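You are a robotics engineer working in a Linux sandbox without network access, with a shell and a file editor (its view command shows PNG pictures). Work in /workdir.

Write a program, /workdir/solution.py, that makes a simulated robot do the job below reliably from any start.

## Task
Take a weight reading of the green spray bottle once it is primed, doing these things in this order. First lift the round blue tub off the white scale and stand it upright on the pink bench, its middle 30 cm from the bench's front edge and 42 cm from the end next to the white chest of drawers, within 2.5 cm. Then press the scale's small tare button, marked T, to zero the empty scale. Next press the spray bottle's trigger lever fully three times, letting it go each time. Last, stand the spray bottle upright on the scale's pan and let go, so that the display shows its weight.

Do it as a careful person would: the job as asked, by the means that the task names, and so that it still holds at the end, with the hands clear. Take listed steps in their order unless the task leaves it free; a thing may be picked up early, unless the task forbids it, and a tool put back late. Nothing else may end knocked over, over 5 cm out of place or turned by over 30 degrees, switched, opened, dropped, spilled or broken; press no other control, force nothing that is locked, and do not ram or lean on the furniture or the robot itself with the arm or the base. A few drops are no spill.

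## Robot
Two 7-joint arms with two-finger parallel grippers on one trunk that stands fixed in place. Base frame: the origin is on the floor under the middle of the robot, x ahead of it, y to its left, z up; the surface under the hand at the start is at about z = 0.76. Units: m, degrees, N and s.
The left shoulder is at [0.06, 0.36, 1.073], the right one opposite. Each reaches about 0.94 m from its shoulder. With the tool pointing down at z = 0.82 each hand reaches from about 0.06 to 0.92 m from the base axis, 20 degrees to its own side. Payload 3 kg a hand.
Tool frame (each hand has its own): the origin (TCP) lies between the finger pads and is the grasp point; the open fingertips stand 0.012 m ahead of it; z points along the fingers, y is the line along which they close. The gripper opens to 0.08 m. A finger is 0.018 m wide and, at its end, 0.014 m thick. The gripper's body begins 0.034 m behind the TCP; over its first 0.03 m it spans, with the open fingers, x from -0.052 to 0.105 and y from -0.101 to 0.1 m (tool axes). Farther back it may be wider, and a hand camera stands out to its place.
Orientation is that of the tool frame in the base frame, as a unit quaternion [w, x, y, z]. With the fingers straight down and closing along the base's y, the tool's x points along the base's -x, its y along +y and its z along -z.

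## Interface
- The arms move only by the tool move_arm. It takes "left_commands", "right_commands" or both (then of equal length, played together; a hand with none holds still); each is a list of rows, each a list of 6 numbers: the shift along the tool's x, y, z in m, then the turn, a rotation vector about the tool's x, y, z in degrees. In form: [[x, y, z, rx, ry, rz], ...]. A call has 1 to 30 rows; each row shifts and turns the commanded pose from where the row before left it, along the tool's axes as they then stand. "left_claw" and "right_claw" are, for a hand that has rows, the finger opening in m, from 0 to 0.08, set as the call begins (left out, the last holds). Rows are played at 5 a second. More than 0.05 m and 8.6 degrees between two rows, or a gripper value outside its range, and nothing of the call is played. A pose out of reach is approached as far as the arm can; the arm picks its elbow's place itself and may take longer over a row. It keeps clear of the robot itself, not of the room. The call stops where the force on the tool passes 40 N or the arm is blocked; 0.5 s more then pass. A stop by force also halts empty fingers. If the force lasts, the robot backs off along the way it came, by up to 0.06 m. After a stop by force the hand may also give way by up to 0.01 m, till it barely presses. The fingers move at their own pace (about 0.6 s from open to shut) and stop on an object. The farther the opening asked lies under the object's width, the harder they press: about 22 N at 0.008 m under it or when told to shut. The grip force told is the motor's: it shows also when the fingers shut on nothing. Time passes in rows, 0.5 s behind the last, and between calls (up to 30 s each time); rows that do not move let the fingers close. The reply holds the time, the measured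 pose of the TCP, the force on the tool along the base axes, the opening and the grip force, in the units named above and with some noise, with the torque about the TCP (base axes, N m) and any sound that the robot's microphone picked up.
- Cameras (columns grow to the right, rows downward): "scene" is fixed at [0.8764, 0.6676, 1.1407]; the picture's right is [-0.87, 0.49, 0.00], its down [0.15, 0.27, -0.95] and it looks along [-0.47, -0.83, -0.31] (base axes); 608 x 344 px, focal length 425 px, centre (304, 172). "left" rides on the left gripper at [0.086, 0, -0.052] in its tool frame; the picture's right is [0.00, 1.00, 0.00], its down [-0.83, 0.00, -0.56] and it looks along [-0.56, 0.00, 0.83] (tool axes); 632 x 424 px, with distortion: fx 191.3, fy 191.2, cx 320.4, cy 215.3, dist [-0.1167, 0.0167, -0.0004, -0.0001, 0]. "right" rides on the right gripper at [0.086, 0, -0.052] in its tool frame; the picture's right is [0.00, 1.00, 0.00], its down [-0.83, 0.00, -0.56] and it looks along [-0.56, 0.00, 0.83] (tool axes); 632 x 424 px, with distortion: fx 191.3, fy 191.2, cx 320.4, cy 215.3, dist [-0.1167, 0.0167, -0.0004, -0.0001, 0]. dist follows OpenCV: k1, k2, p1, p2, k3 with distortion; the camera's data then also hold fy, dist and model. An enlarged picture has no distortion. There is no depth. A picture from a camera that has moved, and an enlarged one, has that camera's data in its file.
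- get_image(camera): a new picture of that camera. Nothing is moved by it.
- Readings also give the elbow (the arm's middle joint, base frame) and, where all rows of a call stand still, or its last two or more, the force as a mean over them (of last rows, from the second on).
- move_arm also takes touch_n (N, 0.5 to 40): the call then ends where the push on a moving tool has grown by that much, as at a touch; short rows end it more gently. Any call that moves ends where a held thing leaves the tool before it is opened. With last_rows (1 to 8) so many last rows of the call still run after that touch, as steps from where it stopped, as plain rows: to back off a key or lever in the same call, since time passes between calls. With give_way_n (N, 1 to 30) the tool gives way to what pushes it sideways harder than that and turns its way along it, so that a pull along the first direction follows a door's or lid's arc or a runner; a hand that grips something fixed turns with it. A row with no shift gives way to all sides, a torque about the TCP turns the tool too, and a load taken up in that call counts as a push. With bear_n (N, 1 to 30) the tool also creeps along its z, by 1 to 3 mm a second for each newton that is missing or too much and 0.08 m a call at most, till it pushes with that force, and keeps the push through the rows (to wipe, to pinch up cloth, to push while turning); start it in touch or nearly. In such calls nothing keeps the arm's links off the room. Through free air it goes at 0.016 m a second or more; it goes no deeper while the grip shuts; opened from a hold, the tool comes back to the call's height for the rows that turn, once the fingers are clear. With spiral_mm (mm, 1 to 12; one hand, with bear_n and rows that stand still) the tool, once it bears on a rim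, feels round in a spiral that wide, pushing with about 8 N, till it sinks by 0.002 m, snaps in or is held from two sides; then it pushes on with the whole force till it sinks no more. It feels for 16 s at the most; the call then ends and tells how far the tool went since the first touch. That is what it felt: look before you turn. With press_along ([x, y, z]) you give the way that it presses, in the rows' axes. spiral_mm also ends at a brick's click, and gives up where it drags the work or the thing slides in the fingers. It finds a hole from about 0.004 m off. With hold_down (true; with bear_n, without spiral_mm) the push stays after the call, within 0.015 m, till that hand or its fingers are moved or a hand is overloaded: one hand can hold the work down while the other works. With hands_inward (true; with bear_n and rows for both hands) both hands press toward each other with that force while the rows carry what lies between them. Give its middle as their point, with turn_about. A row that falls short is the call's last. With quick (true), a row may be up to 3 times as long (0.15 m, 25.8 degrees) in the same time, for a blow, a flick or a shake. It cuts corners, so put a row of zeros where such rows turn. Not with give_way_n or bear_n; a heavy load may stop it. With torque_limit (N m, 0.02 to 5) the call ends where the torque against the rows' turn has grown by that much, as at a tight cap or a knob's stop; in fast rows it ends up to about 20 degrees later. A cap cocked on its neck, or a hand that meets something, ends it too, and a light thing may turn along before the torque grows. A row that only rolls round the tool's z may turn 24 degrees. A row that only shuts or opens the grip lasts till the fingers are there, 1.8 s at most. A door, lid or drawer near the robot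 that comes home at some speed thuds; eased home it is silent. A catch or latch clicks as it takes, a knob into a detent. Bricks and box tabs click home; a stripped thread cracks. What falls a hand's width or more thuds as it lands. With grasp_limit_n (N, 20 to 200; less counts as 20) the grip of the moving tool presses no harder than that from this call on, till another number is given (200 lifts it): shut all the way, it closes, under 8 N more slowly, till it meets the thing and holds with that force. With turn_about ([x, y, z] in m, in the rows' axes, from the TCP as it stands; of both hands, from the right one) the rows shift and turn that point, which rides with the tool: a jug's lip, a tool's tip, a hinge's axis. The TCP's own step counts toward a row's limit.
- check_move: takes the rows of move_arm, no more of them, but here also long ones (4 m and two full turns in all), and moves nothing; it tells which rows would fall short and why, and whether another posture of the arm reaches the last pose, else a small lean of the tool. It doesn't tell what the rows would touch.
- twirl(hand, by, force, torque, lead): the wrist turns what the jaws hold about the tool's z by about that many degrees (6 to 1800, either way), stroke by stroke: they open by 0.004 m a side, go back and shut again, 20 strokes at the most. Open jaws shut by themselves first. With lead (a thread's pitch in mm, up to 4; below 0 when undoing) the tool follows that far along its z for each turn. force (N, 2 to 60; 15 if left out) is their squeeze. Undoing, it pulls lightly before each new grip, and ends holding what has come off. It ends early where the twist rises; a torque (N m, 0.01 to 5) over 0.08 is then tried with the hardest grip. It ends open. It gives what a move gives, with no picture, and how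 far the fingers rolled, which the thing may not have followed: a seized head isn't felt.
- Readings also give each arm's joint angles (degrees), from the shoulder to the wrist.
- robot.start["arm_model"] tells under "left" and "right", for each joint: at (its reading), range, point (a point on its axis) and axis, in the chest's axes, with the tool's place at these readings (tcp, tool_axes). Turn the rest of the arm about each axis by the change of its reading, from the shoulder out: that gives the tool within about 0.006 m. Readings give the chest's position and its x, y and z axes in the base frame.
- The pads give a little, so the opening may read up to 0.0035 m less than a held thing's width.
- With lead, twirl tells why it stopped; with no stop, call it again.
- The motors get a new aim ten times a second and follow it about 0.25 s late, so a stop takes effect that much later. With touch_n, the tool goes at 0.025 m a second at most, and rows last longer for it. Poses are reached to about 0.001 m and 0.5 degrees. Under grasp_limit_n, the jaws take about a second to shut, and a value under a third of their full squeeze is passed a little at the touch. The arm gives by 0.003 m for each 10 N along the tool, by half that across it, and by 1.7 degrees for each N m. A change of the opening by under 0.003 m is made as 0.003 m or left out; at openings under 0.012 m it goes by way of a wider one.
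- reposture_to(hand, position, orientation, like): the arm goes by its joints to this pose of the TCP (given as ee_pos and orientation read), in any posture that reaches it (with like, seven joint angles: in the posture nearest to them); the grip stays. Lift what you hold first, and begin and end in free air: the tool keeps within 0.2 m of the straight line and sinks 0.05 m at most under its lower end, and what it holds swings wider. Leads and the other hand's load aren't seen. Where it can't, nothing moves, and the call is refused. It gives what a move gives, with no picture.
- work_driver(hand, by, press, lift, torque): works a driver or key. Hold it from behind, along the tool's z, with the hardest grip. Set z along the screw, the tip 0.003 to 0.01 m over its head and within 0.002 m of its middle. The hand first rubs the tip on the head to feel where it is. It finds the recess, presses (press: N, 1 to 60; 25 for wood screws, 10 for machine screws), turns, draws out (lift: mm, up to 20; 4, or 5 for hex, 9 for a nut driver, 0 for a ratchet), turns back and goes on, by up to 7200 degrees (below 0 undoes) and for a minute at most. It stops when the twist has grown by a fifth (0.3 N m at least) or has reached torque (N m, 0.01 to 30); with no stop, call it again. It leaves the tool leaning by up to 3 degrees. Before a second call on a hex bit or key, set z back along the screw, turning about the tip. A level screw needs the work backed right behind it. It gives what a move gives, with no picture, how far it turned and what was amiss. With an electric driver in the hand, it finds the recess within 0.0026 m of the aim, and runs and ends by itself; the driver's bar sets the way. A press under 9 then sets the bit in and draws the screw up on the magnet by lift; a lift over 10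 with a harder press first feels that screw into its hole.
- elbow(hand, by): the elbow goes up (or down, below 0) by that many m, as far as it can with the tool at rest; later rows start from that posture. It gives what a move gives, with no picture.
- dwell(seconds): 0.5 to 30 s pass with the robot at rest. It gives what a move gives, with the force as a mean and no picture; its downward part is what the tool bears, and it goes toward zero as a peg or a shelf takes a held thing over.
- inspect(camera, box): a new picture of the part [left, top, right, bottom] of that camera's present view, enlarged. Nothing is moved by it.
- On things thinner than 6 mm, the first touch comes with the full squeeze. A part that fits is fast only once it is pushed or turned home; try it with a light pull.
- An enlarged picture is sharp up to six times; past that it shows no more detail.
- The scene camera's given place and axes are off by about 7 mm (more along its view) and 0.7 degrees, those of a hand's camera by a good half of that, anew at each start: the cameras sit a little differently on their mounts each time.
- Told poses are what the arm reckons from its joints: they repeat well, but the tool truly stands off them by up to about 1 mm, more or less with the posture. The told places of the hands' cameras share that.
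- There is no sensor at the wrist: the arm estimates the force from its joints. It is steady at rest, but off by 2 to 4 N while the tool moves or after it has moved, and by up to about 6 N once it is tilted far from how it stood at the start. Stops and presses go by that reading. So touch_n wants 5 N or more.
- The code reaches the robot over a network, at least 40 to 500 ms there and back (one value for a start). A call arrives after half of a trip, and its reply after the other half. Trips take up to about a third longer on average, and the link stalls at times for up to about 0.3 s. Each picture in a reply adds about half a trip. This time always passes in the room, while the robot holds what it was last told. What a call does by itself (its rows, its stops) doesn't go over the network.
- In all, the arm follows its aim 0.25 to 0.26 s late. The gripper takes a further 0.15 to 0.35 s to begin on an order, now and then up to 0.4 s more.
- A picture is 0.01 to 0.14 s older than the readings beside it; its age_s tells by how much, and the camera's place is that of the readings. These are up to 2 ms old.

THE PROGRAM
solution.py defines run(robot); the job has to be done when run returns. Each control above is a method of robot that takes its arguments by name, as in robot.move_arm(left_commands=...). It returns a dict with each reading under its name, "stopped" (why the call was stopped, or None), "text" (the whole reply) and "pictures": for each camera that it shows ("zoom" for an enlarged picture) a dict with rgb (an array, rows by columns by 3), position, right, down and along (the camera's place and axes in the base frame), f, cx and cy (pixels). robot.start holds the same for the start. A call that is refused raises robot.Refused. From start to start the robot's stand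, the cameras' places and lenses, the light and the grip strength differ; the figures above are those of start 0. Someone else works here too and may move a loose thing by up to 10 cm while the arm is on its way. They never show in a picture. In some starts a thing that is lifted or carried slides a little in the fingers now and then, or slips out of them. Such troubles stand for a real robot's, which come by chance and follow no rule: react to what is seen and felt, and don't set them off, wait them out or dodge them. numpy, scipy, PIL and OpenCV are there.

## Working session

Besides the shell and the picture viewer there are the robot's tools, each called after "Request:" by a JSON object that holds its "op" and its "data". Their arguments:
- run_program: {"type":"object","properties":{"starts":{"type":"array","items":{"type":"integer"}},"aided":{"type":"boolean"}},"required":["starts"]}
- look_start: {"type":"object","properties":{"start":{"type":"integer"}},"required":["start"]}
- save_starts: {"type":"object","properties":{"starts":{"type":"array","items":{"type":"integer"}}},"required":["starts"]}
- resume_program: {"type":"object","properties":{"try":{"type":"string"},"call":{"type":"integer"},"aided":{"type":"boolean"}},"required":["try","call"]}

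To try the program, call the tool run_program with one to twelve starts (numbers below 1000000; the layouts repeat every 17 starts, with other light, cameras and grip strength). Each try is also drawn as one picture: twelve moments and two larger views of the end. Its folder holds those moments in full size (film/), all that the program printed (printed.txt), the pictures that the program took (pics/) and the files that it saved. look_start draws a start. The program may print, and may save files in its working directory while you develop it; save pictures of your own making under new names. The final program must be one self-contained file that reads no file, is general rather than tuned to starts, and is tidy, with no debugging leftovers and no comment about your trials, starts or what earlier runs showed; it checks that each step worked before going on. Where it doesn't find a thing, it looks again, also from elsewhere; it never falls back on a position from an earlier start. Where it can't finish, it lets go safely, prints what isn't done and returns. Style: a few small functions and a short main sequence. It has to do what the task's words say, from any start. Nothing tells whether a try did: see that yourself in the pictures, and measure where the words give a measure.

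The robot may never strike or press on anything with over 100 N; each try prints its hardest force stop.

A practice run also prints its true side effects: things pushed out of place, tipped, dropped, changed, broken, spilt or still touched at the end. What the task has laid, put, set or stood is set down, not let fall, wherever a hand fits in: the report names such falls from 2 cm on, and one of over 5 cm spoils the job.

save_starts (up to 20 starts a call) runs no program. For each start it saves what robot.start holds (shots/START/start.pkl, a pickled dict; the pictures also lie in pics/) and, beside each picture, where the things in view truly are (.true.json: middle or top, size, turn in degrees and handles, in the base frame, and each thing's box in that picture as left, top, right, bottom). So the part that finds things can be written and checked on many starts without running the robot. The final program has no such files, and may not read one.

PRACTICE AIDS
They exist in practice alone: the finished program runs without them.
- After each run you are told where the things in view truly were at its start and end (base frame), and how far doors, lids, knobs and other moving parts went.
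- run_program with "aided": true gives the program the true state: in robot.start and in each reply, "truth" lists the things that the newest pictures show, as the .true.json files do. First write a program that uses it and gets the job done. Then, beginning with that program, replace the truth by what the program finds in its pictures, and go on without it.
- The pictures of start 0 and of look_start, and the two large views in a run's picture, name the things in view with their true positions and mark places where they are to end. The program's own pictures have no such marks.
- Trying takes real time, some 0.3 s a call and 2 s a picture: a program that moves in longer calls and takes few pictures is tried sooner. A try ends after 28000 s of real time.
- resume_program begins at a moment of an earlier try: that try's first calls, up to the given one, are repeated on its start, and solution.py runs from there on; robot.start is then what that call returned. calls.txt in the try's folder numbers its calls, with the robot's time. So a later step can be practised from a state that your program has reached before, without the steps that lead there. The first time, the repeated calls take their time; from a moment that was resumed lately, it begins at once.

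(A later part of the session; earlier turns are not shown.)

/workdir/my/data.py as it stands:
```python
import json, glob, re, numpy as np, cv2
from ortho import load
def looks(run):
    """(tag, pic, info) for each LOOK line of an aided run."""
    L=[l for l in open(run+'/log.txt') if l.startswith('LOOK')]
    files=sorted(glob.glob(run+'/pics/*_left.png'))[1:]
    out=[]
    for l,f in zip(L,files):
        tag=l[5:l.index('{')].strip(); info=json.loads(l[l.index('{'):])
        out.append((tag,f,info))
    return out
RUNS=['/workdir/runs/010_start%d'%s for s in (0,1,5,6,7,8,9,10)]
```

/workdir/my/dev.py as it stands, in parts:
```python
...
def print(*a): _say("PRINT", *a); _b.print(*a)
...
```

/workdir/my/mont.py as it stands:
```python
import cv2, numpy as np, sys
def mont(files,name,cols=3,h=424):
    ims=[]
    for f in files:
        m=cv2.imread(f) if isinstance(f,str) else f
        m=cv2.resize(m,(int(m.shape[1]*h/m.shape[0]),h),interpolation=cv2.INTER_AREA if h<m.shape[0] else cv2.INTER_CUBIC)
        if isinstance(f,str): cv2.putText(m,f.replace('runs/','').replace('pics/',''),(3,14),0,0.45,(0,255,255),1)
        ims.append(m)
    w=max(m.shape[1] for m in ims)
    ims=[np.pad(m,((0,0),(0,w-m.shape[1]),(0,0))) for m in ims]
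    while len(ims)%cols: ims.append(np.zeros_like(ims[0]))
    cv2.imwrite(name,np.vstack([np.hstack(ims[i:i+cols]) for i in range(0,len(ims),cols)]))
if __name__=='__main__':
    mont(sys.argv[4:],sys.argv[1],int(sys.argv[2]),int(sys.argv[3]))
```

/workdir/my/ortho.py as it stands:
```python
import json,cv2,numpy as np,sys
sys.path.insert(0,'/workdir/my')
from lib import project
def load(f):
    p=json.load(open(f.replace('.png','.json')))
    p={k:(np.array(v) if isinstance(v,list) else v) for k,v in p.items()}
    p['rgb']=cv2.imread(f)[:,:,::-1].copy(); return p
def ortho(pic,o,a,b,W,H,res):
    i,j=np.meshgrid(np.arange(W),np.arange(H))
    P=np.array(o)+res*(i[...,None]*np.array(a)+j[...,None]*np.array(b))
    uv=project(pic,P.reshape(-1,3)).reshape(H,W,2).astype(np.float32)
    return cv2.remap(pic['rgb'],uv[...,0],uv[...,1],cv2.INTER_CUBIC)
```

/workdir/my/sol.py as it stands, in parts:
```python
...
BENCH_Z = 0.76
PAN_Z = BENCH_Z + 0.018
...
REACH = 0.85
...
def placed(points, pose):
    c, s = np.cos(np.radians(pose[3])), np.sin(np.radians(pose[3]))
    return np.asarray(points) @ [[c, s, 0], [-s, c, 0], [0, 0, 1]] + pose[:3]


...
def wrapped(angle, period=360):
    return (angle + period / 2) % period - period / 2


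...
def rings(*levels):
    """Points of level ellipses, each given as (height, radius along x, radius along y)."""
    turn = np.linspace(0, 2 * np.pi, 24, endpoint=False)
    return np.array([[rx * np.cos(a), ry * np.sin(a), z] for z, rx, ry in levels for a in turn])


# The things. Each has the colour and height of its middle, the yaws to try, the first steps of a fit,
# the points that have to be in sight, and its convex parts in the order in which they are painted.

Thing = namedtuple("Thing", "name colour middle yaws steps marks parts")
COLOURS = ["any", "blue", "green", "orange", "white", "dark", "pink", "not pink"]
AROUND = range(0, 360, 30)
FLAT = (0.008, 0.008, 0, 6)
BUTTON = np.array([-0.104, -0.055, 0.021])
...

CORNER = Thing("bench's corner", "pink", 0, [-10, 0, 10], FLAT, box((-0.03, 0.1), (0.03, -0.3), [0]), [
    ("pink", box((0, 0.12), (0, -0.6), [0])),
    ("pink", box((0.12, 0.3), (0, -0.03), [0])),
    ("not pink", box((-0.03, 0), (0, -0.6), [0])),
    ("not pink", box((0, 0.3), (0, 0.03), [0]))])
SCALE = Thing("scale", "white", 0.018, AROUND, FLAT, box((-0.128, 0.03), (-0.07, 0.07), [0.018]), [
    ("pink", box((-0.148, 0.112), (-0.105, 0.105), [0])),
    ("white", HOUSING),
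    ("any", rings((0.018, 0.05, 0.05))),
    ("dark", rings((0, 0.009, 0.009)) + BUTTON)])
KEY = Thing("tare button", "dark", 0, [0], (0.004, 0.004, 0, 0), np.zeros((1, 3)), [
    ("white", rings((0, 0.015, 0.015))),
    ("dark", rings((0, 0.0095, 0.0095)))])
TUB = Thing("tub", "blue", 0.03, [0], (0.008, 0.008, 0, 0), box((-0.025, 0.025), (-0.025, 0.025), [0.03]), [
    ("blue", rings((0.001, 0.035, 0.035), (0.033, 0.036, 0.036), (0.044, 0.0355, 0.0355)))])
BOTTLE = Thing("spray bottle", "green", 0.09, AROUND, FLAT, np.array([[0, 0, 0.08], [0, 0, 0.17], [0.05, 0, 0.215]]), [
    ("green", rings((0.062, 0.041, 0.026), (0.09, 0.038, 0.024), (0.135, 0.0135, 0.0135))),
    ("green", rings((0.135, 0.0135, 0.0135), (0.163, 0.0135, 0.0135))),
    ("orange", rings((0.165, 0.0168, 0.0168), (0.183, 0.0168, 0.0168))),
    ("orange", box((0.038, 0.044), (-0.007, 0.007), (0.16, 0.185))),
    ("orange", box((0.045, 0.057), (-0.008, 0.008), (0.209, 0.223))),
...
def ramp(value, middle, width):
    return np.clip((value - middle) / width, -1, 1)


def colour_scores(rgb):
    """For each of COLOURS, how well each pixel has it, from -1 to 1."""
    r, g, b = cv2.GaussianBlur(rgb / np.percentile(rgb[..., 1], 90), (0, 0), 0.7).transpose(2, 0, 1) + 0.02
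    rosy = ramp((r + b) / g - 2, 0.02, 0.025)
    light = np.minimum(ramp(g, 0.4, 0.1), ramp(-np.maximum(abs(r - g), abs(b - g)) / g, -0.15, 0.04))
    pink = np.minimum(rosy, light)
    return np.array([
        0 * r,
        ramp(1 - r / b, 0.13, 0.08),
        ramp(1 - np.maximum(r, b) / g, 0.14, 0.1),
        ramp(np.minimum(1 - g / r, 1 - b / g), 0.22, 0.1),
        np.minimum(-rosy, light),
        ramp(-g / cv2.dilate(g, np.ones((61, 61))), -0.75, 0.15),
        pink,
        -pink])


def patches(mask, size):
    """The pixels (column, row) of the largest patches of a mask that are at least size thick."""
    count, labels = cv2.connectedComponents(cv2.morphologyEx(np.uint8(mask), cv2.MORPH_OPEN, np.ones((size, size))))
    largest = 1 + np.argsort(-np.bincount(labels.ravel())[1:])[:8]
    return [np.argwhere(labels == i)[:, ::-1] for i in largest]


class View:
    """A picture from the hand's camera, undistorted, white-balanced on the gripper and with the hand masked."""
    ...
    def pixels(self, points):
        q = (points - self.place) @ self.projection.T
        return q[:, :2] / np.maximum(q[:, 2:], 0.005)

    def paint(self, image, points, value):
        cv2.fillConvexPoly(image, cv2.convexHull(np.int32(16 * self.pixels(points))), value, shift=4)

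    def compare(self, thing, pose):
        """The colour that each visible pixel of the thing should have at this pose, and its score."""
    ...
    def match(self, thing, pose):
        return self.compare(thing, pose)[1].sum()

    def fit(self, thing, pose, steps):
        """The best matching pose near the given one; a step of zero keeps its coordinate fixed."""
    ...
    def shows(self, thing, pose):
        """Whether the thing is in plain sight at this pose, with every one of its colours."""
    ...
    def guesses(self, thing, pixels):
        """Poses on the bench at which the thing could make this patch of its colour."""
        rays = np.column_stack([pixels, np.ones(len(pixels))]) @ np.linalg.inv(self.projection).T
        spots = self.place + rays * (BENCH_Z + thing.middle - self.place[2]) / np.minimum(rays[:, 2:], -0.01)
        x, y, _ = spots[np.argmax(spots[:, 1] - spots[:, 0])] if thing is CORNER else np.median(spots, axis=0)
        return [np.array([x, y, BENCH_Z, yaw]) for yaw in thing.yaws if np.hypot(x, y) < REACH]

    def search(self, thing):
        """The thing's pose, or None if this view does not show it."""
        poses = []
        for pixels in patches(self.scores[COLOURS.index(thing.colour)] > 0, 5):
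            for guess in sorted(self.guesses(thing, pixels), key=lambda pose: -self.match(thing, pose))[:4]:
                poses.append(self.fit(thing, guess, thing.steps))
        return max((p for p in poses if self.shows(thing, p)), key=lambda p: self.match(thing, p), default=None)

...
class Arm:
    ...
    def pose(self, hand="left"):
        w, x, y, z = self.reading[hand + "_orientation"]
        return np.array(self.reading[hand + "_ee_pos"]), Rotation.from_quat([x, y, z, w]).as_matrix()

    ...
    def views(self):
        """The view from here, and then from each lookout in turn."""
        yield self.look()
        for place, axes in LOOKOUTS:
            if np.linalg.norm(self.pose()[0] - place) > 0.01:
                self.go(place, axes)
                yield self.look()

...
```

```bash
cd /workdir && for d in runs/018* runs/019* runs/020*; do echo -n "$(basename $d) "; grep "as much as" $d/log.txt | sed -E 's/.*t [0-9.]+ \[([^]]*)\].*/[\1]/' | tr '\n' ' '; grep "claw 0.0 w 0.0[27]" $d/log.txt | sed -E 's/.*t [0-9.]+ \[([^]]*)\] claw 0.0 w ([0-9.]+) ([0-9.]+).*/g[\1] \3/' | awk '{print $3,$4}' | tr '\n' ' '; echo; done; ls runs/020_start9/pics | head -80 | tr '\n' ' '; grep -n "get_image" runs/020_start9/calls.txt | sed -n '30,50p' | cut -c1-100
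```

```text
018_start5 [0.475, -0.1502, 0.7966] [0.4747, 0.1032, 0.7936] [0.5794, 0.1601, 0.9798] 0.8017] 22.0 0.9621] 21.8 
019_start0 [0.5275, -0.0982, 0.7844] [0.5254, 0.1562, 0.7929] [0.633, 0.2097, 0.9791] 0.8025] 21.9 0.9618] 22.5 
019_start1 [0.5275, -0.2012, 0.7825] [0.5238, 0.0548, 0.7926] [0.6293, 0.113, 0.9794] 0.8005] 21.5 0.962] 22.3 
019_start2 [0.4797, -0.1499, 0.7821] [0.4742, 0.1058, 0.7922] [0.5796, 0.1588, 0.98] 0.8001] 20.9 0.9622] 21.1 
019_start3 [0.5258, -0.0955, 0.7844] [0.5248, 0.155, 0.7929] [0.6337, 0.2108, 0.9794] 0.8025] 27.2 0.9619] 26.8 
019_start4 [0.528, -0.1981, 0.7849] [0.5257, 0.0551, 0.7927] [0.6301, 0.1084, 0.9789] 0.8027] 30.1 0.9616] 29.9 
019_start6 [0.5241, -0.0953, 0.7839] [0.5243, 0.1568, 0.7926] [0.6284, 0.2108, 0.9797] 0.802] 26.9 0.9619] 26.7 
020_start10 [0.5246, -0.1968, 0.7847] [0.524, 0.0548, 0.7924] [0.6282, 0.1138, 0.9799] 0.8026] 41.3 0.9625] 40.9 
020_start11 [0.4764, -0.1484, 0.7833] [0.4741, 0.1062, 0.7925] [0.579, 0.1636, 0.9803] 0.801] 21.9 0.9626] 22.1 
020_start12 [0.5222, -0.196, 0.7837] [0.5237, 0.056, 0.793] [0.6328, 0.1121, 0.98] 0.8018] 26.4 0.9624] 26.4 
020_start13 [0.4753, -0.1442, 0.783] [0.4737, 0.1066, 0.7921] [0.5804, 0.1657, 0.9799] 0.8009] 23.1 0.9625] 23.8 
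020_start14 [0.5251, -0.1967, 0.8033] [0.5238, 0.0538, 0.793] [0.6298, 0.1126, 0.9801] 0.8013] 34.0 0.9625] 34.1 
020_start15 [0.4788, -0.1491, 0.7833] [0.4752, 0.1031, 0.793] [0.5813, 0.1551, 0.9795] 0.8011] 31.8 0.9621] 32.1 
020_start16 [0.4803, -0.1464, 0.7836] [0.4737, 0.1043, 0.7927] [0.5824, 0.1617, 0.9791] 0.8013] 36.5 0.9618] 37.0 
020_start7 [0.5244, -0.1969, 0.7834] [0.525, 0.055, 0.7927] [0.6288, 0.1124, 0.9803] 0.8014] 44.8 0.9625] 44.0 
020_start8 [0.4935, -0.1451, 0.8064] [0.4737, 0.104, 0.7927] [0.5794, 0.161, 0.9804] 0.8008] 26.7 0.9627] 26.8 
020_start9 [0.5212, -0.0935, 0.8057] [0.5251, 0.1546, 0.7928] [0.625, 0.2106, 0.9796] [0.5906, 0.2108, 0.9807] [0.6331, 0.2146, 0.997] 0.8024] 29.5 0.9619] 29.2 0.9806] 29.3 0.9803] 28.7 
000_left.json 000_left.png 000_right.json 000_right.png 000_scene.json 000_scene.png 002_left.json 002_left.png 005_left.json 005_left.png 006_left.json 006_left.png 007_left.json 007_left.png 008_left.json 008_left.png 011_left.json 011_left.png 015_left.json 015_left.png 017_left.json 017_left.png 020_left.json 020_left.png 022_left.json 022_left.png 025_left.json 025_left.png 028_left.json 028_left.png 031_left.json 031_left.png 033_left.json 033_left.png 036_left.json 036_left.png 038_left.json 038_left.png 040_left.json 040_left.png 045_left.json 045_left.png 047_left.json 047_left.png 051_left.json 051_left.png 054_left.json 054_left.png 055_left.json 055_left.png 058_left.json 058_left.png 061_left.json 061_left.png 064_left.json 064_left.png 071_left.json 071_left.png 076_left.json 076_left.png 078_left.json 078_left.png 080_left.json 080_left.png 083_left.json 083_left.png 089_left.json 089_left.png 091_left.json 091_left.png 098_left.json 098_left.png 100_left.json 100_left.png 106_left.json 106_left.png 108_left.json 108_left.png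 115_left.json 115_left.png 67:67 105.7 s get_image
72:72 112.1 s get_image
74:74 113.6 s get_image
79:79 121.9 s get_image
81:81 123.5 s get_image
86:86 129.9 s get_image
88:88 131.6 s get_image
94:94 143.0 s get_image
96:96 148.7 s get_image
97:97 152.1 s get_image
99:99 155.6 s get_image
101:101 158.4 s get_image
103:103 162.3 s get_image
105:105 165.3 s get_image
114:114 181.9 s get_image
116:116 186.8 s get_image
117:117 189.8 s get_image
120:120 192.6 s get_image
121:121 195.6 s get_image
123:123 199.8 s get_image
125:125 203.7 s get_image
```

```bash
cd /workdir && for s in 8 9 14; do echo "== $s"; sed -n '/STEP move_tub/,/STEP tare/p' runs/020_start$s/log.txt | sed -n '/claw 0.0 /,/claw 0.08/p' | sed -E 's/ q \[[^]]*\]//; s/hair mask tub \[[^]]*\] ->//; s/claw None //' | cut -c1-110; done; echo; sed -n '165,173p' runs/020_start9/log.txt | sed -E 's/ q \[[^]]*\]//' | cut -c1-130
```

```text
== 8
17 move t 20.9 [0.5782, 0.1602, 0.8008] claw 0.0 w 0.0717 26.7 F [-0.2, 1.8, 1.2] 
18 move t 21.7 [0.5789, 0.1599, 0.8139] w 0.0717 27.2 F [1.6, 2.1, 0.1] 
    TRUE  [0.579, 0.161, 0.812] yaw 90.0 tilt 0
   19 track tub [0.5793 0.1597 0.792  0.    ] err [ 0.3 -1.3  1.   0. ] q 0.99
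20 move t 25.4 [0.376, 0.1603, 0.8153] w 0.0717 27.2 F [1.9, 1.3, -0.9] 
    TRUE  [0.376, 0.16, 0.813] yaw 90.0 tilt 0
   21 track tub [0.3762 0.1597 0.7935 0.    ] err [ 0.2 -0.3  1.5  0. ] q 0.98
22 move t 26.6 [0.3757, 0.1595, 0.7963] w 0.0717 27.1 F [0.4, 1.4, -0.7] 
    TRUE  [0.376, 0.159, 0.794] yaw 90.0 tilt 0
   23 track tub [0.3757 0.1587 0.7745 0.    ] err [-0.3 -0.3  0.5  0. ] q 0.98
24 move t 32.1 [0.3759, -0.1455, 0.7965] w 0.0717 26.9 F [2.3, 1.0, 1.9] 
    TRUE  [0.376, -0.145, 0.781] yaw 90.0 tilt 0
   25 track tub [ 0.3832 -0.1454  0.752   0.    ] err [ 7.2 -0.4 -8.   0. ] q 0.93
26 move t 34.5 [0.4428, -0.1452, 0.8186] w 0.0684 26.9 F [1.0, -0.4, -1.7] 
    TRUE  [0.427, -0.145, 0.793] yaw 89.0 tilt 0
   27 track tub [ 0.4291 -0.1454  0.766   0.    ] err [ 2.1 -0.4 -6.   0. ] q 0.93
28 move t 36.3 [0.4932, -0.1451, 0.8269] w 0.0684 26.3 F [0.1, -0.7, -1.7] 
    TRUE  [0.477, -0.145, 0.801] yaw 89.0 tilt 0
   29 track tub [ 0.4786 -0.1449  0.775   0.    ] err [ 1.6  0.1 -5.   0. ] q 0.91
30 move t 39.8 [0.4935, -0.1451, 0.8064] w 0.0684 26.6 F [0.9, 0.6, 0.1] stopped in row 13 (left hand): the fo
31 move t 41.0 [0.4935, -0.1452, 0.8064] claw 0.08 w 0.0801 0.0 F [0.8, 0.6, 0.3] 
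== 9
21 move t 30.6 [0.6288, 0.2089, 0.8024] claw 0.0 w 0.0717 29.5 F [1.4, 0.9, 0.5] 
22 move t 31.6 [0.6291, 0.2089, 0.8151] w 0.0717 29.2 F [-0.1, 1.3, -2.4] 
    TRUE  [0.628, 0.209, 0.812] yaw 90.0 tilt 0
   23 track tub [0.6353 0.2079 0.786  0.    ] err [ 7.3 -1.1 -5.   0. ] q 0.95
24 move t 35.9 [0.4171, 0.2095, 0.8184] w 0.0717 28.7 F [0.5, 1.3, -1.8] 
    TRUE  [0.417, 0.21, 0.815] yaw 90.0 tilt 0
   25 track tub [0.4239 0.2084 0.788  0.    ] err [ 6.9 -1.6 -6.   0. ] q 0.96
26 move t 37.3 [0.4181, 0.21, 0.8043] w 0.0717 29.3 F [-0.7, -0.2, 0.2] 
    TRUE  [0.417, 0.21, 0.801] yaw 90.0 tilt 0
   27 track tub [0.4249 0.2089 0.774  0.    ] err [ 7.9 -1.1 -6.   0. ] q 0.96
28 move t 43.9 [0.4169, -0.0932, 0.8057] w 0.0715 28.7 F [0.6, 2.3, 2.7] 
    TRUE  [0.416, -0.093, 0.781] yaw 90.0 tilt 0
   29 track tub [ 0.4209 -0.094   0.753   0.    ] err [ 4.9 -1.  -7.   0. ] q 0.87
30 move t 46.4 [0.4917, -0.0928, 0.8257] w 0.0715 28.9 F [-0.3, -0.2, -0.7] 
    TRUE  [0.49, -0.092, 0.801] yaw 90.0 tilt 0
   31 track tub [ 0.496  -0.0935  0.772   0.    ] err [ 6.  -1.5 -8.   0. ] q 0.90
32 move t 48.2 [0.5207, -0.0939, 0.8273] w 0.0715 29.0 F [-0.8, -1.8, -3.6] 
    TRUE  [0.52, -0.093, 0.802] yaw 90.0 tilt 0
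   33 track tub [ 0.526  -0.095   0.7725  0.    ] err [ 6.  -2.  -9.5  0. ] q 0.90
34 move t 52.1 [0.5212, -0.0935, 0.8057] w 0.0715 29.1 F [0.1, -1.4, 1.2] stopped in row 13 (left hand): the f
35 move t 53.3 [0.5212, -0.0934, 0.8057] claw 0.08 w 0.0801 0.1 F [0.0, -1.2, 1.4] 
== 14
21 move t 24.8 [0.6294, 0.1104, 0.8013] claw 0.0 w 0.0717 34.0 F [0.8, 1.3, -0.5] 
22 move t 25.6 [0.6297, 0.1112, 0.8154] w 0.0717 33.6 F [0.7, 1.0, -2.9] 
    TRUE  [0.628, 0.111, 0.813] yaw 90.0 tilt 0
   23 track tub [0.6269 0.1106 0.7945 0.    ] err [-1.1 -0.4  2.5  0. ] q 0.91
24 move t 29.2 [0.4298, 0.1098, 0.8136] w 0.0717 34.5 F [1.5, 1.2, -2.9] 
    TRUE  [0.428, 0.11, 0.811] yaw 90.0 tilt 0
   25 track tub [0.436  0.1101 0.7845 0.    ] err [ 8.   0.1 -5.5  0. ] q 0.95
26 move t 30.2 [0.4225, 0.1108, 0.8028] w 0.0717 33.9 F [1.4, 0.7, -1.3] 
    TRUE  [0.42, 0.11, 0.8] yaw 90.0 tilt 0
   27 track tub [0.428  0.1106 0.7735 0.    ] err [ 8.   0.6 -5.5  0. ] q 0.95
28 move t 35.9 [0.423, -0.1967, 0.8032] w 0.0715 34.1 F [-0.5, 1.0, 0.1] 
    TRUE  [0.422, -0.197, 0.781] yaw 89.0 tilt 0
   29 track tub [ 0.4295 -0.1962  0.751   0.    ] err [ 7.5  0.8 -9.   0. ] q 0.88
30 move t 37.8 [0.4935, -0.1965, 0.8255] w 0.0715 33.9 F [-0.5, 0.7, -0.6] 
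    TRUE  [0.493, -0.196, 0.803] yaw 89.0 tilt 0
   31 track tub [ 0.4996 -0.1962  0.7745  0.    ] err [ 6.6 -0.2 -7.5  0. ] q 0.88
32 move t 39.2 [0.524, -0.1969, 0.8247] w 0.0715 34.2 F [-1.0, 1.1, -0.4] 
    TRUE  [0.524, -0.197, 0.802] yaw 89.0 tilt 0
   33 track tub [ 0.5311 -0.1962  0.7725  0.    ] err [ 7.1  0.8 -8.5  0. ] q 0.89
34 move t 42.9 [0.5251, -0.1967, 0.8033] w 0.0715 34.2 F [-0.3, 1.7, -0.1] stopped in row 14 (left hand): the 
35 move t 43.9 [0.525, -0.1967, 0.8032] claw 0.08 w 0.0801 0.1 F [-0.6, 1.6, -0.4] 

148 move t 240.6 [0.5914, 0.2116, 0.9803] claw 0.0 w 0.024 28.7 F [0.6, -1.6, -1.0] 
149 move t 242.2 [0.5918, 0.2129, 0.9972] claw None w 0.0238 29.1 F [2.2, 0.4, -4.5] 
150 move t 243.6 [0.6333, 0.2146, 0.9971] claw None w 0.024 28.5 F [-1.5, 1.5, 0.7] 
151 move t 245.2 [0.6331, 0.2146, 0.997] claw None w 0.024 28.3 F [0.1, 0.9, -3.2] stopped in row 4 (left hand): the force on the 
152 move t 246.9 [0.6334, 0.2145, 0.9972] claw 0.08 w 0.0801 0.0 F [0.5, 0.8, -1.1] 
153 move t 248.4 [0.6335, 0.2145, 1.0495] claw None w 0.0801 0.1 F [1.3, -0.1, -1.3] 
154 move t 249.4 [0.6331, 0.2144, 1.0495] claw 0.08 w 0.0801 0.1 F [0.2, -1.0, -1.9] 
155 move t 251.6 [0.4392, 0.1003, 1.1698] claw None w 0.0801 0.1 F [1.1, 0.1, -1.9] 
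    TRUE water spray bottle [0.59, 0.203, 0.89] -> [0.63, 0.206, 0.89] yaw 81.0 tilt 0
```

```bash
cd /workdir && cat my/ov.py; echo ----; cat my/vt4.py; echo ----; python3 - <<'E'
import json
V=[json.loads(l) for l in open('runs/020_start9/views.txt')]
print([v['n'] for v in V])
import glob
print(len(V), [p[-12:-9] for p in sorted(glob.glob('runs/020_start9/pics/*_left.png'))])
E
cat runs/020_start9/pics/115_left.json | head -c 900
```

```text
from vt4 import *
def overlay(v,items,cls=False):
    im=np.clip(v.rgb/np.percentile(v.rgb,90)*215,0,255).astype(np.uint8)[:,:,::-1].copy()
    if cls:
        im=im//3
        for k,col in ((1,(255,100,0)),(2,(0,200,0)),(3,(0,140,255)),(4,(255,255,255)),(6,(200,120,255))): im[v.scores[k]>0]=col
    labs=[(np.uint8(~v.free),(255,255,0))]
    for th,p in items:
        lab=np.zeros(v.free.shape,np.uint8)
        for c,P in th.parts: v.paint(lab,placed(P,p),COLOURS.index(c) or 99)
        labs.append((lab,(0,0,255)))
    for lab,col in labs: im[cv2.morphologyEx(lab,cv2.MORPH_GRADIENT,np.ones((2,2)))>0]=col
    return im
if __name__=='__main__':
    L=looks(RUNS[int(sys.argv[1])]); m=mount_error([view_of(f,i) for t,f,i in L[:2]]); T=[];U=[]
    for t,f,info in L:
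        if t in sys.argv[2:]:
            v=view_of(f,info,m); it=[(BOTTLE,true(BOTTLE,info,0))]
            T.append(overlay(v,it)); U.append(overlay(v,it,True))
    mont(T+U,'m.png',len(T),424)
----
from data import *
from sol import *
import time, sys
from mont import mont
from collections import defaultdict
np.set_printoptions(precision=1,suppress=True,linewidth=200)
def view_of(f,info,m=np.zeros(3)):
    p,q,w=info['pose']; R=Rotation.from_quat([*q[1:],q[0]]).as_matrix()
    return View(load(f),m,np.array(p),R,w)
def true(th,info,first):
    T=info['things']
    if th is BOTTLE:
        b=T['water spray bottle']; a=np.radians(b['yaw']); c=np.array(b['centre'])+0.0083*np.array([np.cos(a),np.sin(a),0])
        return np.array([c[0],c[1],b['foot_top_z'][0],b['yaw']-180])
    if th is TUB: b=T['hair mask tub']; return np.array([*b['centre'][:2],b['foot_top_z'][0],0])
    if th is SCALE: b=T['kitchen scale']; return np.array([b['centre'][0]+0.018,b['centre'][1],0.76,b['yaw']+90])
    return true(SCALE,first,first)+[-0.398,0.11,0,0]
def one(r):
    out=[]
    L=looks(r); m=mount_error([view_of(f,i) for t,f,i in L[:2]]); seen=set()
    for t,f,info in L:
        if t in seen: t+='2'
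        seen.add(t)
        W={TUB.name:('survey','over tub','near tub','round tub','lifted','carry2','placed','scale','high','side high'),BOTTLE.name:('survey','over tub','near tub','scale','after tare','high','side high','before','nearer','press 0','press 2','primed','out','high2','above','round','placed2','end'),SCALE.name:('survey','over tub','scale','button','high','high2','end','after tare','placed2'),CORNER.name:('survey','scale','over tub','high2')}
        jobs=[th for th in (TUB,BOTTLE,SCALE,CORNER) if t in W[th.name] and th.name[:2] in sys.argv[1:]]
        if not jobs: continue
        v=view_of(f,info,m)
        for th in jobs:
            T=true(th,info,L[0][2])
            if T[2]<0.7: continue
            t0=time.time(); st=np.array(th.steps)+([0,0,0.008,0] if th is TUB else 0)
            p=v.track(th,T+np.random.uniform(-1,1,4)*st,st) if 'track' in sys.argv else v.search(th); dt=time.time()-t0
            c,s=v.compare(th,T if p is None else p)
            q=[(s[c==k].mean()*100 if (c==k).any() else -100) for k in sorted({COLOURS.index(n) for n,_ in th.parts}-{0})]
            e=np.full(4,np.nan) if p is None else (p-T)*[1000,1000,1000,1]; e[3]=wrapped(e[3])
            out.append(((th.name[:6],t),[*e,dt,*q,s.mean()*100 if len(s) else 0]))
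    return out
if __name__=='__main__':
    import multiprocessing, warnings; warnings.simplefilter('ignore')
    E=defaultdict(list)
    for o in multiprocessing.Pool(2).map(one,RUNS):
        for k,e in o: E[k].append(e)
    for k in sorted(E):
        e=np.array(E[k]); print('%-7s%-11s'%k,'%d/%d'%(np.isfinite(e[:,0]).sum(),len(e)),'mean',np.nanmean(e[:,:4],0),'max',np.nanmax(abs(e[:,:4]),0),'qmin',e[:,5:].min(0).astype(int),'t %.1f'%e[:,4].mean())
----
[2, 4, 5, 6, 7, 9, 12, 14, 16, 18, 20, 23, 25, 27, 29, 31, 33, 37, 39, 42, 44, 45, 47, 50, 52, 57, 61, 63, 65, 67, 72, 74, 79, 81, 86, 88, 94, 96, 97, 99, 101, 103, 105, 114, 116, 117, 120, 121, 123, 125, 127, 136, 137, 140, 141, 143, 145, 147, 156, 158, 159, 162, 163]
63 ['000', '002', '005', '006', '007', '008', '011', '015', '017', '020', '022', '025', '028', '031', '033', '036', '038', '040', '045', '047', '051', '054', '055', '058', '061', '064', '071', '076', '078', '080', '083', '089', '091', '098', '100', '106', '108', '115', '118', '119', '122', '124', '127', '129', '140', '142', '143', '147', '148', '150', '153', '155', '165', '166', '170', '171', '173', '175', '178', '188', '190', '191', '194', '195']
{"position": [0.4173, 0.1331, 1.2328], "right": [0.9667, 0.2558, -0.0012], "down": [0.2116, -0.7973, 0.5652], "along": [0.1436, -0.5467, -0.8249], "f": 191.3, "cx": 320.4, "cy": 215.3, "fy": 191.2, "dist": [-0.1167, 0.0167, -0.0004, -0.0001, 0], "model": "radial", "age_s": 0.04}
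```

```bash
cd /workdir && cat > my/ds.py <<'E'
"""Stored views of the full-program runs."""
import json,glob,re,sys
from ortho import load
from sol import *
from mont import mont
np.set_printoptions(precision=1,suppress=True,linewidth=200)
def runs(*pre): return sorted(sum([glob.glob('/workdir/runs/%s_*'%p) for p in pre],[]))
def shots(r):
    V=[json.loads(l) for l in open(r+'/views.txt')]
    P=[p for p in sorted(glob.glob(r+'/pics/*_left.png')) if not p.endswith('000_left.png')]
    assert len(V)==len(P),(r,len(V),len(P))
    step='';tag={}
    for l in open(r+'/log.txt'):
        if l.startswith('STEP'): step=l[5:].strip()
        m=re.match(r'\s+(\d+) (search|track) (\S+)',l)
        if m: tag[int(m[1])]=(step,m[2],m[3])
    for v,p in zip(V,P): v['file']=p; v['tag']=tag.get(v['n'],('survey','',''))
    return V
def view(v):
    pic=load(v['file']) ; return View(pic,np.array(v['mount']),np.array(v['tcp']),np.array(v['axes']),v['opening'])
def true(thing,v):
    T=v['things']
    if thing.name==BOTTLE.name:
        b=T['water spray bottle']; a=np.radians(b['yaw']); c=np.array(b['centre'])+0.0083*np.array([np.cos(a),np.sin(a),0])
        return np.array([c[0],c[1],b['foot_top_z'][0],b['yaw']-180])
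    if thing.name==TUB.name: b=T['hair mask tub']; return np.array([*b['centre'][:2],b['foot_top_z'][0],0])
    b=T['kitchen scale']; p=np.array([*b['centre'][:2],0.76,b['yaw']+90]); p[:3]=placed([0.018,0,0],p)
    if thing.name==KEY.name: return np.array([*placed(BUTTON,p),0])
    return p if thing.name==SCALE.name else p+[-0.398,0.11,0,0]
def overlay(v,items,cls=False):
    im=np.clip(v.rgb/np.percentile(v.rgb,90)*215,0,255).astype(np.uint8)[:,:,::-1].copy()
    if cls:
        im=im//3
        for k,col in ((5,(0,0,0)),(1,(255,100,0)),(2,(0,200,0)),(3,(0,140,255)),(4,(255,255,255)),(6,(200,120,255))): im[v.scores[k]>0]=col
    labs=[(np.uint8(~v.free),(255,255,0))]
    for th,p in items:
        lab=np.zeros(v.free.shape,np.uint8)
        for c,P in th.parts: v.paint(lab,placed(P,p),COLOURS.index(c) or 99)
        labs.append((lab,(0,0,255)))
    for lab,col in labs: im[cv2.morphologyEx(lab,cv2.MORPH_GRADIENT,np.ones((2,2)))>0]=col
    return im
E
cd my && python3 - <<'E'
from ds import *
S={v['n']:v for v in shots('/workdir/runs/020_start9')}
v=view(S[116]); v2=view(S[114]); v3=view(S[96])
t=true(SCALE,S[116]); bad=np.array([.5909,.2112,.76,179.6])
for p in (t,v.fit(SCALE,t,FLAT),bad):
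    c,s=v.compare(SCALE,p); print(p*[1000,1000,1,1],v.match(SCALE,p),v.shows(SCALE,p),[(COLOURS[k],int((c==k).sum()),round(float(s[c==k].mean()),2)) for k in np.unique(c)])
cr=lambda im:cv2.resize(im[120:400,330:600],None,fx=1.6,fy=1.6)
cv2.imwrite('/workdir/m.png',np.hstack([cr(overlay(v,[(SCALE,t)])),cr(overlay(v,[(SCALE,bad)],True)),cr(overlay(v3,[]))]))
E
```

```text
[628.  210.    0.8   0. ] 4529.9365 True [('white', 4586, 0.66), ('dark', 61, 0.5), ('pink', 1773, 0.83)]
[630.  211.    0.8  -0.4] 4586.5586 True [('white', 4596, 0.67), ('dark', 57, 0.33), ('pink', 1846, 0.81)]
[590.9 211.2   0.8 179.6] 3908.5627 True [('white', 4549, 0.5), ('dark', 46, 1.0), ('pink', 1873, 0.85)]
```

View /workdir/m.png

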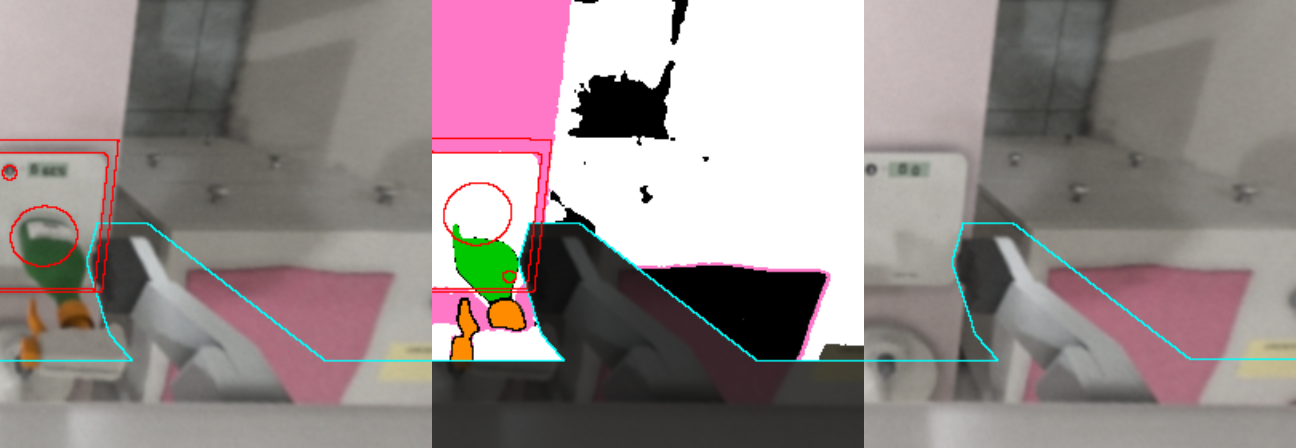

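```bash
cd /workdir/my && cat > t1.py <<'E'
from ds import *
import multiprocessing
from collections import defaultdict
def one(r):
    out=[]
    for v in shots(r):
        if v['tag'][1:]==('search','scale'):
            V=view(v); t=true(SCALE,v); p=V.fit(SCALE,t,FLAT); c,s=V.compare(SCALE,p)
            marks=np.int32(V.pixels(placed(SCALE.marks,p)))[:,::-1]
            vis=((marks>=0)&(marks<V.free.shape)).all() and V.free[tuple(marks.T)].all()
            q=[s[c==COLOURS.index(k)].mean() if (c==COLOURS.index(k)).any() else np.nan for k in ('white','pink','dark')]
            f=V.search(SCALE); e=np.full(4,np.nan) if f is None else (f-t)*[1000,1000,1000,1]; e[3]=wrapped(e[3])
            on=true(BOTTLE,v)[2]>0.77 if 'water spray bottle' in v['things'] else False
            out.append(((v['tag'][0],round(v['tcp'][2],2),on,bool(vis)),[*e,*np.multiply(q,100),s.mean()*100]))
    return out
if __name__=='__main__':
    import warnings; warnings.simplefilter('ignore')
    E=defaultdict(list)
    for o in multiprocessing.Pool(2).map(one,runs('018','019','020')):
        for k,e in o: E[k].append(e)
    for k in sorted(E):
        e=np.array(E[k]); print(k,'%d/%d'%(np.isfinite(e[:,0]).sum(),len(e)),'max',np.nanmax(abs(e[:,:4]),0),'qmin',e[:,4:].min(0),'dark',np.sort(e[:,6]).round()[:6])
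E
time python3 t1.py
```

```text
('survey', 1.12, np.False_, True) 17/17 max [5.9 4.5 0.  0.4] qmin [80.6 65.5 44.2 83.2] dark [44. 50. 60. 64. 65. 67.]
('tare', 1.05, np.False_, True) 0/17 max [nan nan nan nan] qmin [64.3 -1.6 21.7 52.9] dark [22. 31. 32. 37. 37. 38.]
('tare', 1.12, np.False_, True) 17/17 max [5.9 3.9 0.  0.8] qmin [87.5 76.4 48.5 86.8] dark [48. 52. 61. 61. 62. 63.]
('weigh', 1.12, np.False_, True) 5/5 max [6.1 2.2 0.  0.8] qmin [89.3 76.2 45.2 87.4] dark [45. 54. 57. 62. 76.]
('weigh', 1.12, np.True_, True) 20/20 max [ 37.5   4.9   0.  179.6] qmin [64.  63.7 33.1 67.3] dark [33. 54. 57. 58. 60. 60.]
('weigh', 1.17, np.True_, True) 2/20 max [5.6 4.6 0.  0. ] qmin [41.9 77.5 37.8 57.5] dark [38. 39. 45. 52. 52. 53.]
('weigh', 1.18, np.False_, False) 0/4 max [nan nan nan nan] qmin [91.2 74.  49.5 89.4] dark [49. 53. 61. 65.]
('weigh', 1.18, np.False_, True) 12/13 max [4.8 5.4 0.  1.1] qmin [38.2 80.9 54.9 57.7] dark [55. 57. 65. 66. 71. 73.]
real	2m11.242s
user	4m18.719s
sys	0m0.587s
```

```bash
cd /workdir && cp my/sol.py my/sol_v1.py && python3 - <<'E'
s=open('my/sol.py').read()
def rep(a,b):
    global s
    assert s.count(a)==1,a
    s=s.replace(a,b)
rep('''    """For each of COLOURS, how well each pixel has it, from -1 to 1."""''','''    """For each of COLOURS, how well each pixel has it, from -1 to 1. Vivid things may hide plain ones."""''')
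rep('''    pink = np.minimum(rosy, light)
    return np.array([
        0 * r,
        ramp(1 - r / b, 0.13, 0.08),
        ramp(1 - np.maximum(r, b) / g, 0.14, 0.1),
        ramp(np.minimum(1 - g / r, 1 - b / g), 0.22, 0.1),
        np.minimum(-rosy, light),
        ramp(-g / cv2.dilate(g, np.ones((61, 61))), -0.75, 0.15),
        pink,
        -pink])
''','''    blue = ramp(1 - r / b, 0.13, 0.08)
    green = ramp(1 - np.maximum(r, b) / g, 0.14, 0.1)
    orange = ramp(np.minimum(1 - g / r, 1 - b / g), 0.22, 0.1)
    plain = np.max([blue, green, orange], axis=0) < 0
    white, pink = np.minimum(-rosy, light), np.minimum(rosy, light)
    dark = ramp(-g / cv2.dilate(g, np.ones((61, 61))), -0.75, 0.15)
    return np.array([0 * r, blue, green, orange, white * plain, dark * plain, pink * plain, -pink])
''')
rep('''("dark", rings((0, 0.009, 0.009)) + BUTTON)''','''("dark", rings((0, 0.0085, 0.0085)) + BUTTON)''')
open('my/sol.py','w').write(s)
E
cd my && time python3 t1.py
```

```text
('survey', 1.12, np.False_, True) 16/17 max [5.7 4.3 0.  0.8] qmin [82.1 65.5 42.  84.2] dark [42. 57. 68. 72. 72. 73.]
('tare', 1.05, np.False_, True) 3/17 max [ 45.  117.7   0.   90. ] qmin [76.6  8.7 37.4 64.5] dark [37. 41. 44. 49. 51. 52.]
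('tare', 1.12, np.False_, True) 17/17 max [5.9 4.  0.  1.1] qmin [87.6 75.5 64.8 86.8] dark [65. 67. 71. 71. 72. 72.]
('weigh', 1.12, np.False_, True) 5/5 max [6.1 2.2 0.  0.8] qmin [89.4 76.3 53.5 87.6] dark [53. 54. 66. 72. 86.]
('weigh', 1.12, np.True_, True) 16/20 max [5.9 4.9 0.  0.4] qmin [77.8 66.2 63.5 77.5] dark [63. 65. 65. 67. 67. 72.]
('weigh', 1.17, np.True_, True) 2/20 max [5.9 4.4 0.  0.8] qmin [52.8 78.6 47.8 65.2] dark [48. 52. 56. 57. 60. 60.]
('weigh', 1.18, np.False_, False) 0/4 max [nan nan nan nan] qmin [91.2 74.  57.6 89.5] dark [58. 59. 66. 70.]
('weigh', 1.18, np.False_, True) 12/13 max [4.8 5.4 0.  1.1] qmin [38.2 80.9 56.7 57.7] dark [57. 70. 72. 77. 80. 81.]
real	2m10.200s
user	4m17.764s
sys	0m0.589s
```

```bash
cd /workdir && python3 - <<'E'
s=open('my/sol.py').read()
def rep(a,b):
    global s
    assert s.count(a)==1,a
    s=s.replace(a,b)
rep('''# The things. Each has the colour and height of its middle, the yaws to try, the first steps of a fit,
# the points that have to be in sight, and its convex parts in the order in which they are painted.
''','''# The things. Each has a spot of some colour to look for, the yaws to try, the first steps of a fit,
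# the points that have to be in sight, and its convex parts in the order in which they are painted.
''')
rep('"name colour middle yaws steps marks parts"','"name colour spot yaws steps marks parts"')
rep('AROUND = range(0, 360, 30)','AROUND = range(0, 360, 20)')
rep('''"pink", 0, [-10, 0, 10]''','''"pink", (0, 0, 0), [-10, 0, 10]''')
rep('''"scale", "white", 0.018,''','''"scale", "dark", BUTTON,''')
rep('''"dark", 0, [0]''','''"dark", (0, 0, 0), [0]''')
rep('''"blue", 0.03, [0]''','''"blue", (0, 0, 0.03), [0]''')
rep('''"green", 0.09, AROUND''','''"green", (0, 0, 0.09), AROUND''')
rep('''    largest = 1 + np.argsort(-np.bincount(labels.ravel())[1:])[:8]''','''    largest = 1 + np.argsort(-np.bincount(labels.ravel())[1:])[:60]''')
rep('''(BENCH_Z + thing.middle - self.place[2])''','''(BENCH_Z + thing.spot[2] - self.place[2])''')
rep('''        return [np.array([x, y, BENCH_Z, yaw]) for yaw in thing.yaws if np.hypot(x, y) < REACH]
''','''        poses = [np.array([x, y, BENCH_Z, yaw]) for yaw in thing.yaws if np.hypot(x, y) < REACH]
        return [np.array([*placed(np.negative(thing.spot), pose)[:2], *pose[2:]]) for pose in poses]
''')
rep('''        poses = []
        for pixels in patches(self.scores[COLOURS.index(thing.colour)] > 0, 5):
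            for guess in sorted(self.guesses(thing, pixels), key=lambda pose: -self.match(thing, pose))[:4]:
                poses.append(self.fit(thing, guess, thing.steps))
''','''        coloured = self.scores[COLOURS.index(thing.colour)] > 0
        guesses = [pose for pixels in patches(coloured, 3) for pose in self.guesses(thing, pixels)]
        guesses.sort(key=lambda pose: -self.match(thing, pose))
        poses = [self.fit(thing, guess, thing.steps) for guess in guesses[:8]]
''')
open('my/sol.py','w').write(s)
E
cd my && cat > t2.py <<'E'
from ds import *
import multiprocessing,time
from collections import defaultdict
TH={'sca':SCALE,'spr':BOTTLE,'tub':TUB,'ben':CORNER}
def one(r):
    out=[]
    for v in shots(r):
        if v['tag'][1]=='search' and v['tag'][2][:3] in sys.argv[1].split(','):
            th=TH[v['tag'][2][:3]]; V=view(v); t=true(th,v); t0=time.time(); f=V.search(th); dt=time.time()-t0
            if f is not None and t[2]>.77: f=V.fit(th,np.array([*f[:2],PAN_Z,f[3]]),th.steps)
            p=V.fit(th,t,th.steps) if f is None else f; c,s=V.compare(th,p)
            q=[s[c==k].mean() if (c==k).any() else np.nan for k in sorted({COLOURS.index(n) for n,_ in th.parts}-{0})]
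            e=np.full(4,np.nan) if f is None else (f-t)*[1000,1000,1000,1]; e[3]=wrapped(e[3])
            on=true(BOTTLE,v)[2]>0.77 if 'water spray bottle' in v['things'] else False
            out.append(((th.name[:5],v['tag'][0],round(v['tcp'][2],2),int(on),int(V.shows(th,p))),[*e,dt,*np.multiply(q,100),s.mean()*100],(r[-12:],v['n'])))
    return out
if __name__=='__main__':
    import warnings; warnings.simplefilter('ignore')
    E=defaultdict(list);W=defaultdict(list)
    for o in multiprocessing.Pool(2).map(one,runs(*(sys.argv[2:] or ('018','019','020')))):
        for k,e,w in o:
            E[k].append(e)
            if k[-1] and not (np.abs(e[:2]).max()<10 and abs(e[3])<10): W[k].append(w)
    for k in sorted(E):
        e=np.array(E[k]); print(*k,'%d/%d'%(np.isfinite(e[:,0]).sum(),len(e)),'max',np.nanmax(abs(e[:,:4]),0),'t %.1f'%e[:,4].mean(),'qmin',e[:,5:].min(0).round(),W[k][:3])
E
time python3 t2.py sca,spr,tub,ben
```

```text
bench survey 1.12 0 1 17/17 max [6.3 6.3 0.  0.8] t 0.9 qmin [87. 89. 89.] []
scale survey 1.12 0 1 15/17 max [5.2 3.8 0.  0.5] t 0.8 qmin [82. 64. 65. 84.] [('s/019_start1', 6), ('/020_start12', 6)]
scale tare 1.05 0 0 0/1 max [nan nan nan nan] t 0.6 qmin [86. 44.  9. 64.] []
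scale tare 1.05 0 1 16/16 max [58.7 27.   0.  75.8] t 0.6 qmin [66. 43. 20. 59.] [('s/019_start3', 38), ('s/019_start4', 38), ('s/019_start6', 42)]
scale tare 1.12 0 1 16/17 max [5.7 4.  0.  1.1] t 0.7 qmin [88. 58. 76. 87.] [('s/019_start1', 42)]
scale weigh 1.12 0 1 5/5 max [6.2 2.5 0.  0.4] t 0.8 qmin [89. 50. 76. 88.] []
scale weigh 1.12 1 1 18/20 max [5.4 4.8 0.  0.8] t 0.8 qmin [78. 56. 66. 77.] [('s/019_start1', 116), ('/020_start12', 114)]
scale weigh 1.17 1 1 20/20 max [6.7 5.1 0.  1.1] t 0.7 qmin [52. 43. 77. 65.] []
scale weigh 1.18 0 0 0/3 max [nan nan nan nan] t 0.7 qmin [93. 59. 74. 91.] []
scale weigh 1.18 0 1 14/14 max [7.8 5.1 0.  1.1] t 0.6 qmin [40. 49. 81. 59.] []
spray prime 1.05 0 1 17/17 max [3.2 6.7 0.  2.1] t 0.6 qmin [89. 33. 80.] []
spray survey 1.12 0 0 0/10 max [nan nan nan nan] t 0.6 qmin [82. nan 78.] []
spray survey 1.12 0 1 7/7 max [3.1 3.1 0.  1.1] t 0.6 qmin [81. 68. 79.] []
spray survey 1.17 0 1 10/10 max [3.2 4.  0.  1.2] t 0.5 qmin [84. 46. 74.] []
spray tare 1.12 0 0 0/10 max [nan nan nan nan] t 0.6 qmin [82. nan 78.] []
spray tare 1.12 0 1 7/7 max [3.3 3.9 0.  1.2] t 0.6 qmin [83. 67. 80.] []
spray tare 1.17 0 1 10/10 max [2.5 3.9 0.  1.4] t 0.6 qmin [83. 47. 77.] []
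spray weigh 1.12 0 0 0/5 max [nan nan nan nan] t 0.6 qmin [81. 68. 78.] []
spray weigh 1.12 1 0 1/3 max [2.3 0.5 0.  4.1] t 0.5 qmin [87. 64. 81.] []
spray weigh 1.12 1 1 17/17 max [3.7 2.6 0.  4.2] t 0.6 qmin [84. 65. 79.] []
spray weigh 1.17 0 1 5/5 max [1.8 2.3 0.  1.2] t 0.6 qmin [82. 46. 76.] []
spray weigh 1.17 1 1 4/4 max [0.8 1.6 0.  1.5] t 0.5 qmin [86. 54. 77.] []
spray weigh 1.18 0 1 12/12 max [2.  3.9 0.  1.4] t 0.6 qmin [83. 30. 72.] []
tub move_tub 1.12 0 1 7/7 max [5.1 4.  0.  0. ] t 0.0 qmin [80. 80.] []
tub move_tub 1.17 0 1 10/10 max [5.5 2.7 0.  0. ] t 0.0 qmin [88. 88.] []
real	1m31.381s
user	2m52.883s
sys	0m1.033s
```

```bash
cd /workdir/my && python3 - <<'E'
from ds import *
T=[];U=[]
for r,n in (('019_start1',6),('019_start3',38),('019_start4',38)):
    S={v['n']:v for v in shots('/workdir/runs/'+r)}
    v=view(S[n]); t=true(SCALE,S[n]); f=v.search(SCALE)
    print(r,None if f is None else (f-t)*[1000,1000,1000,1])
    px=v.pixels(t[None,:3])[0].astype(int); x0=np.clip(px[0]-110,0,412);y0=np.clip(px[1]-110,0,204)
    cr=lambda im:cv2.resize(im[y0:y0+220,x0:x0+220],None,fx=1.9,fy=1.9)
    T.append(cr(overlay(v,[(SCALE,t if f is None else f)])))
    d=np.uint8(v.scores[5]*127+127); U.append(cr(cv2.merge([d,d,d])))
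cv2.imwrite('/workdir/m.png',np.vstack([np.hstack(T),np.hstack(U)]))
E
```

```text
019_start1 None
019_start3 [ 1.8 12.1  0.   1.1]
019_start4 [-53.8  24.6   0.  284.2]
```

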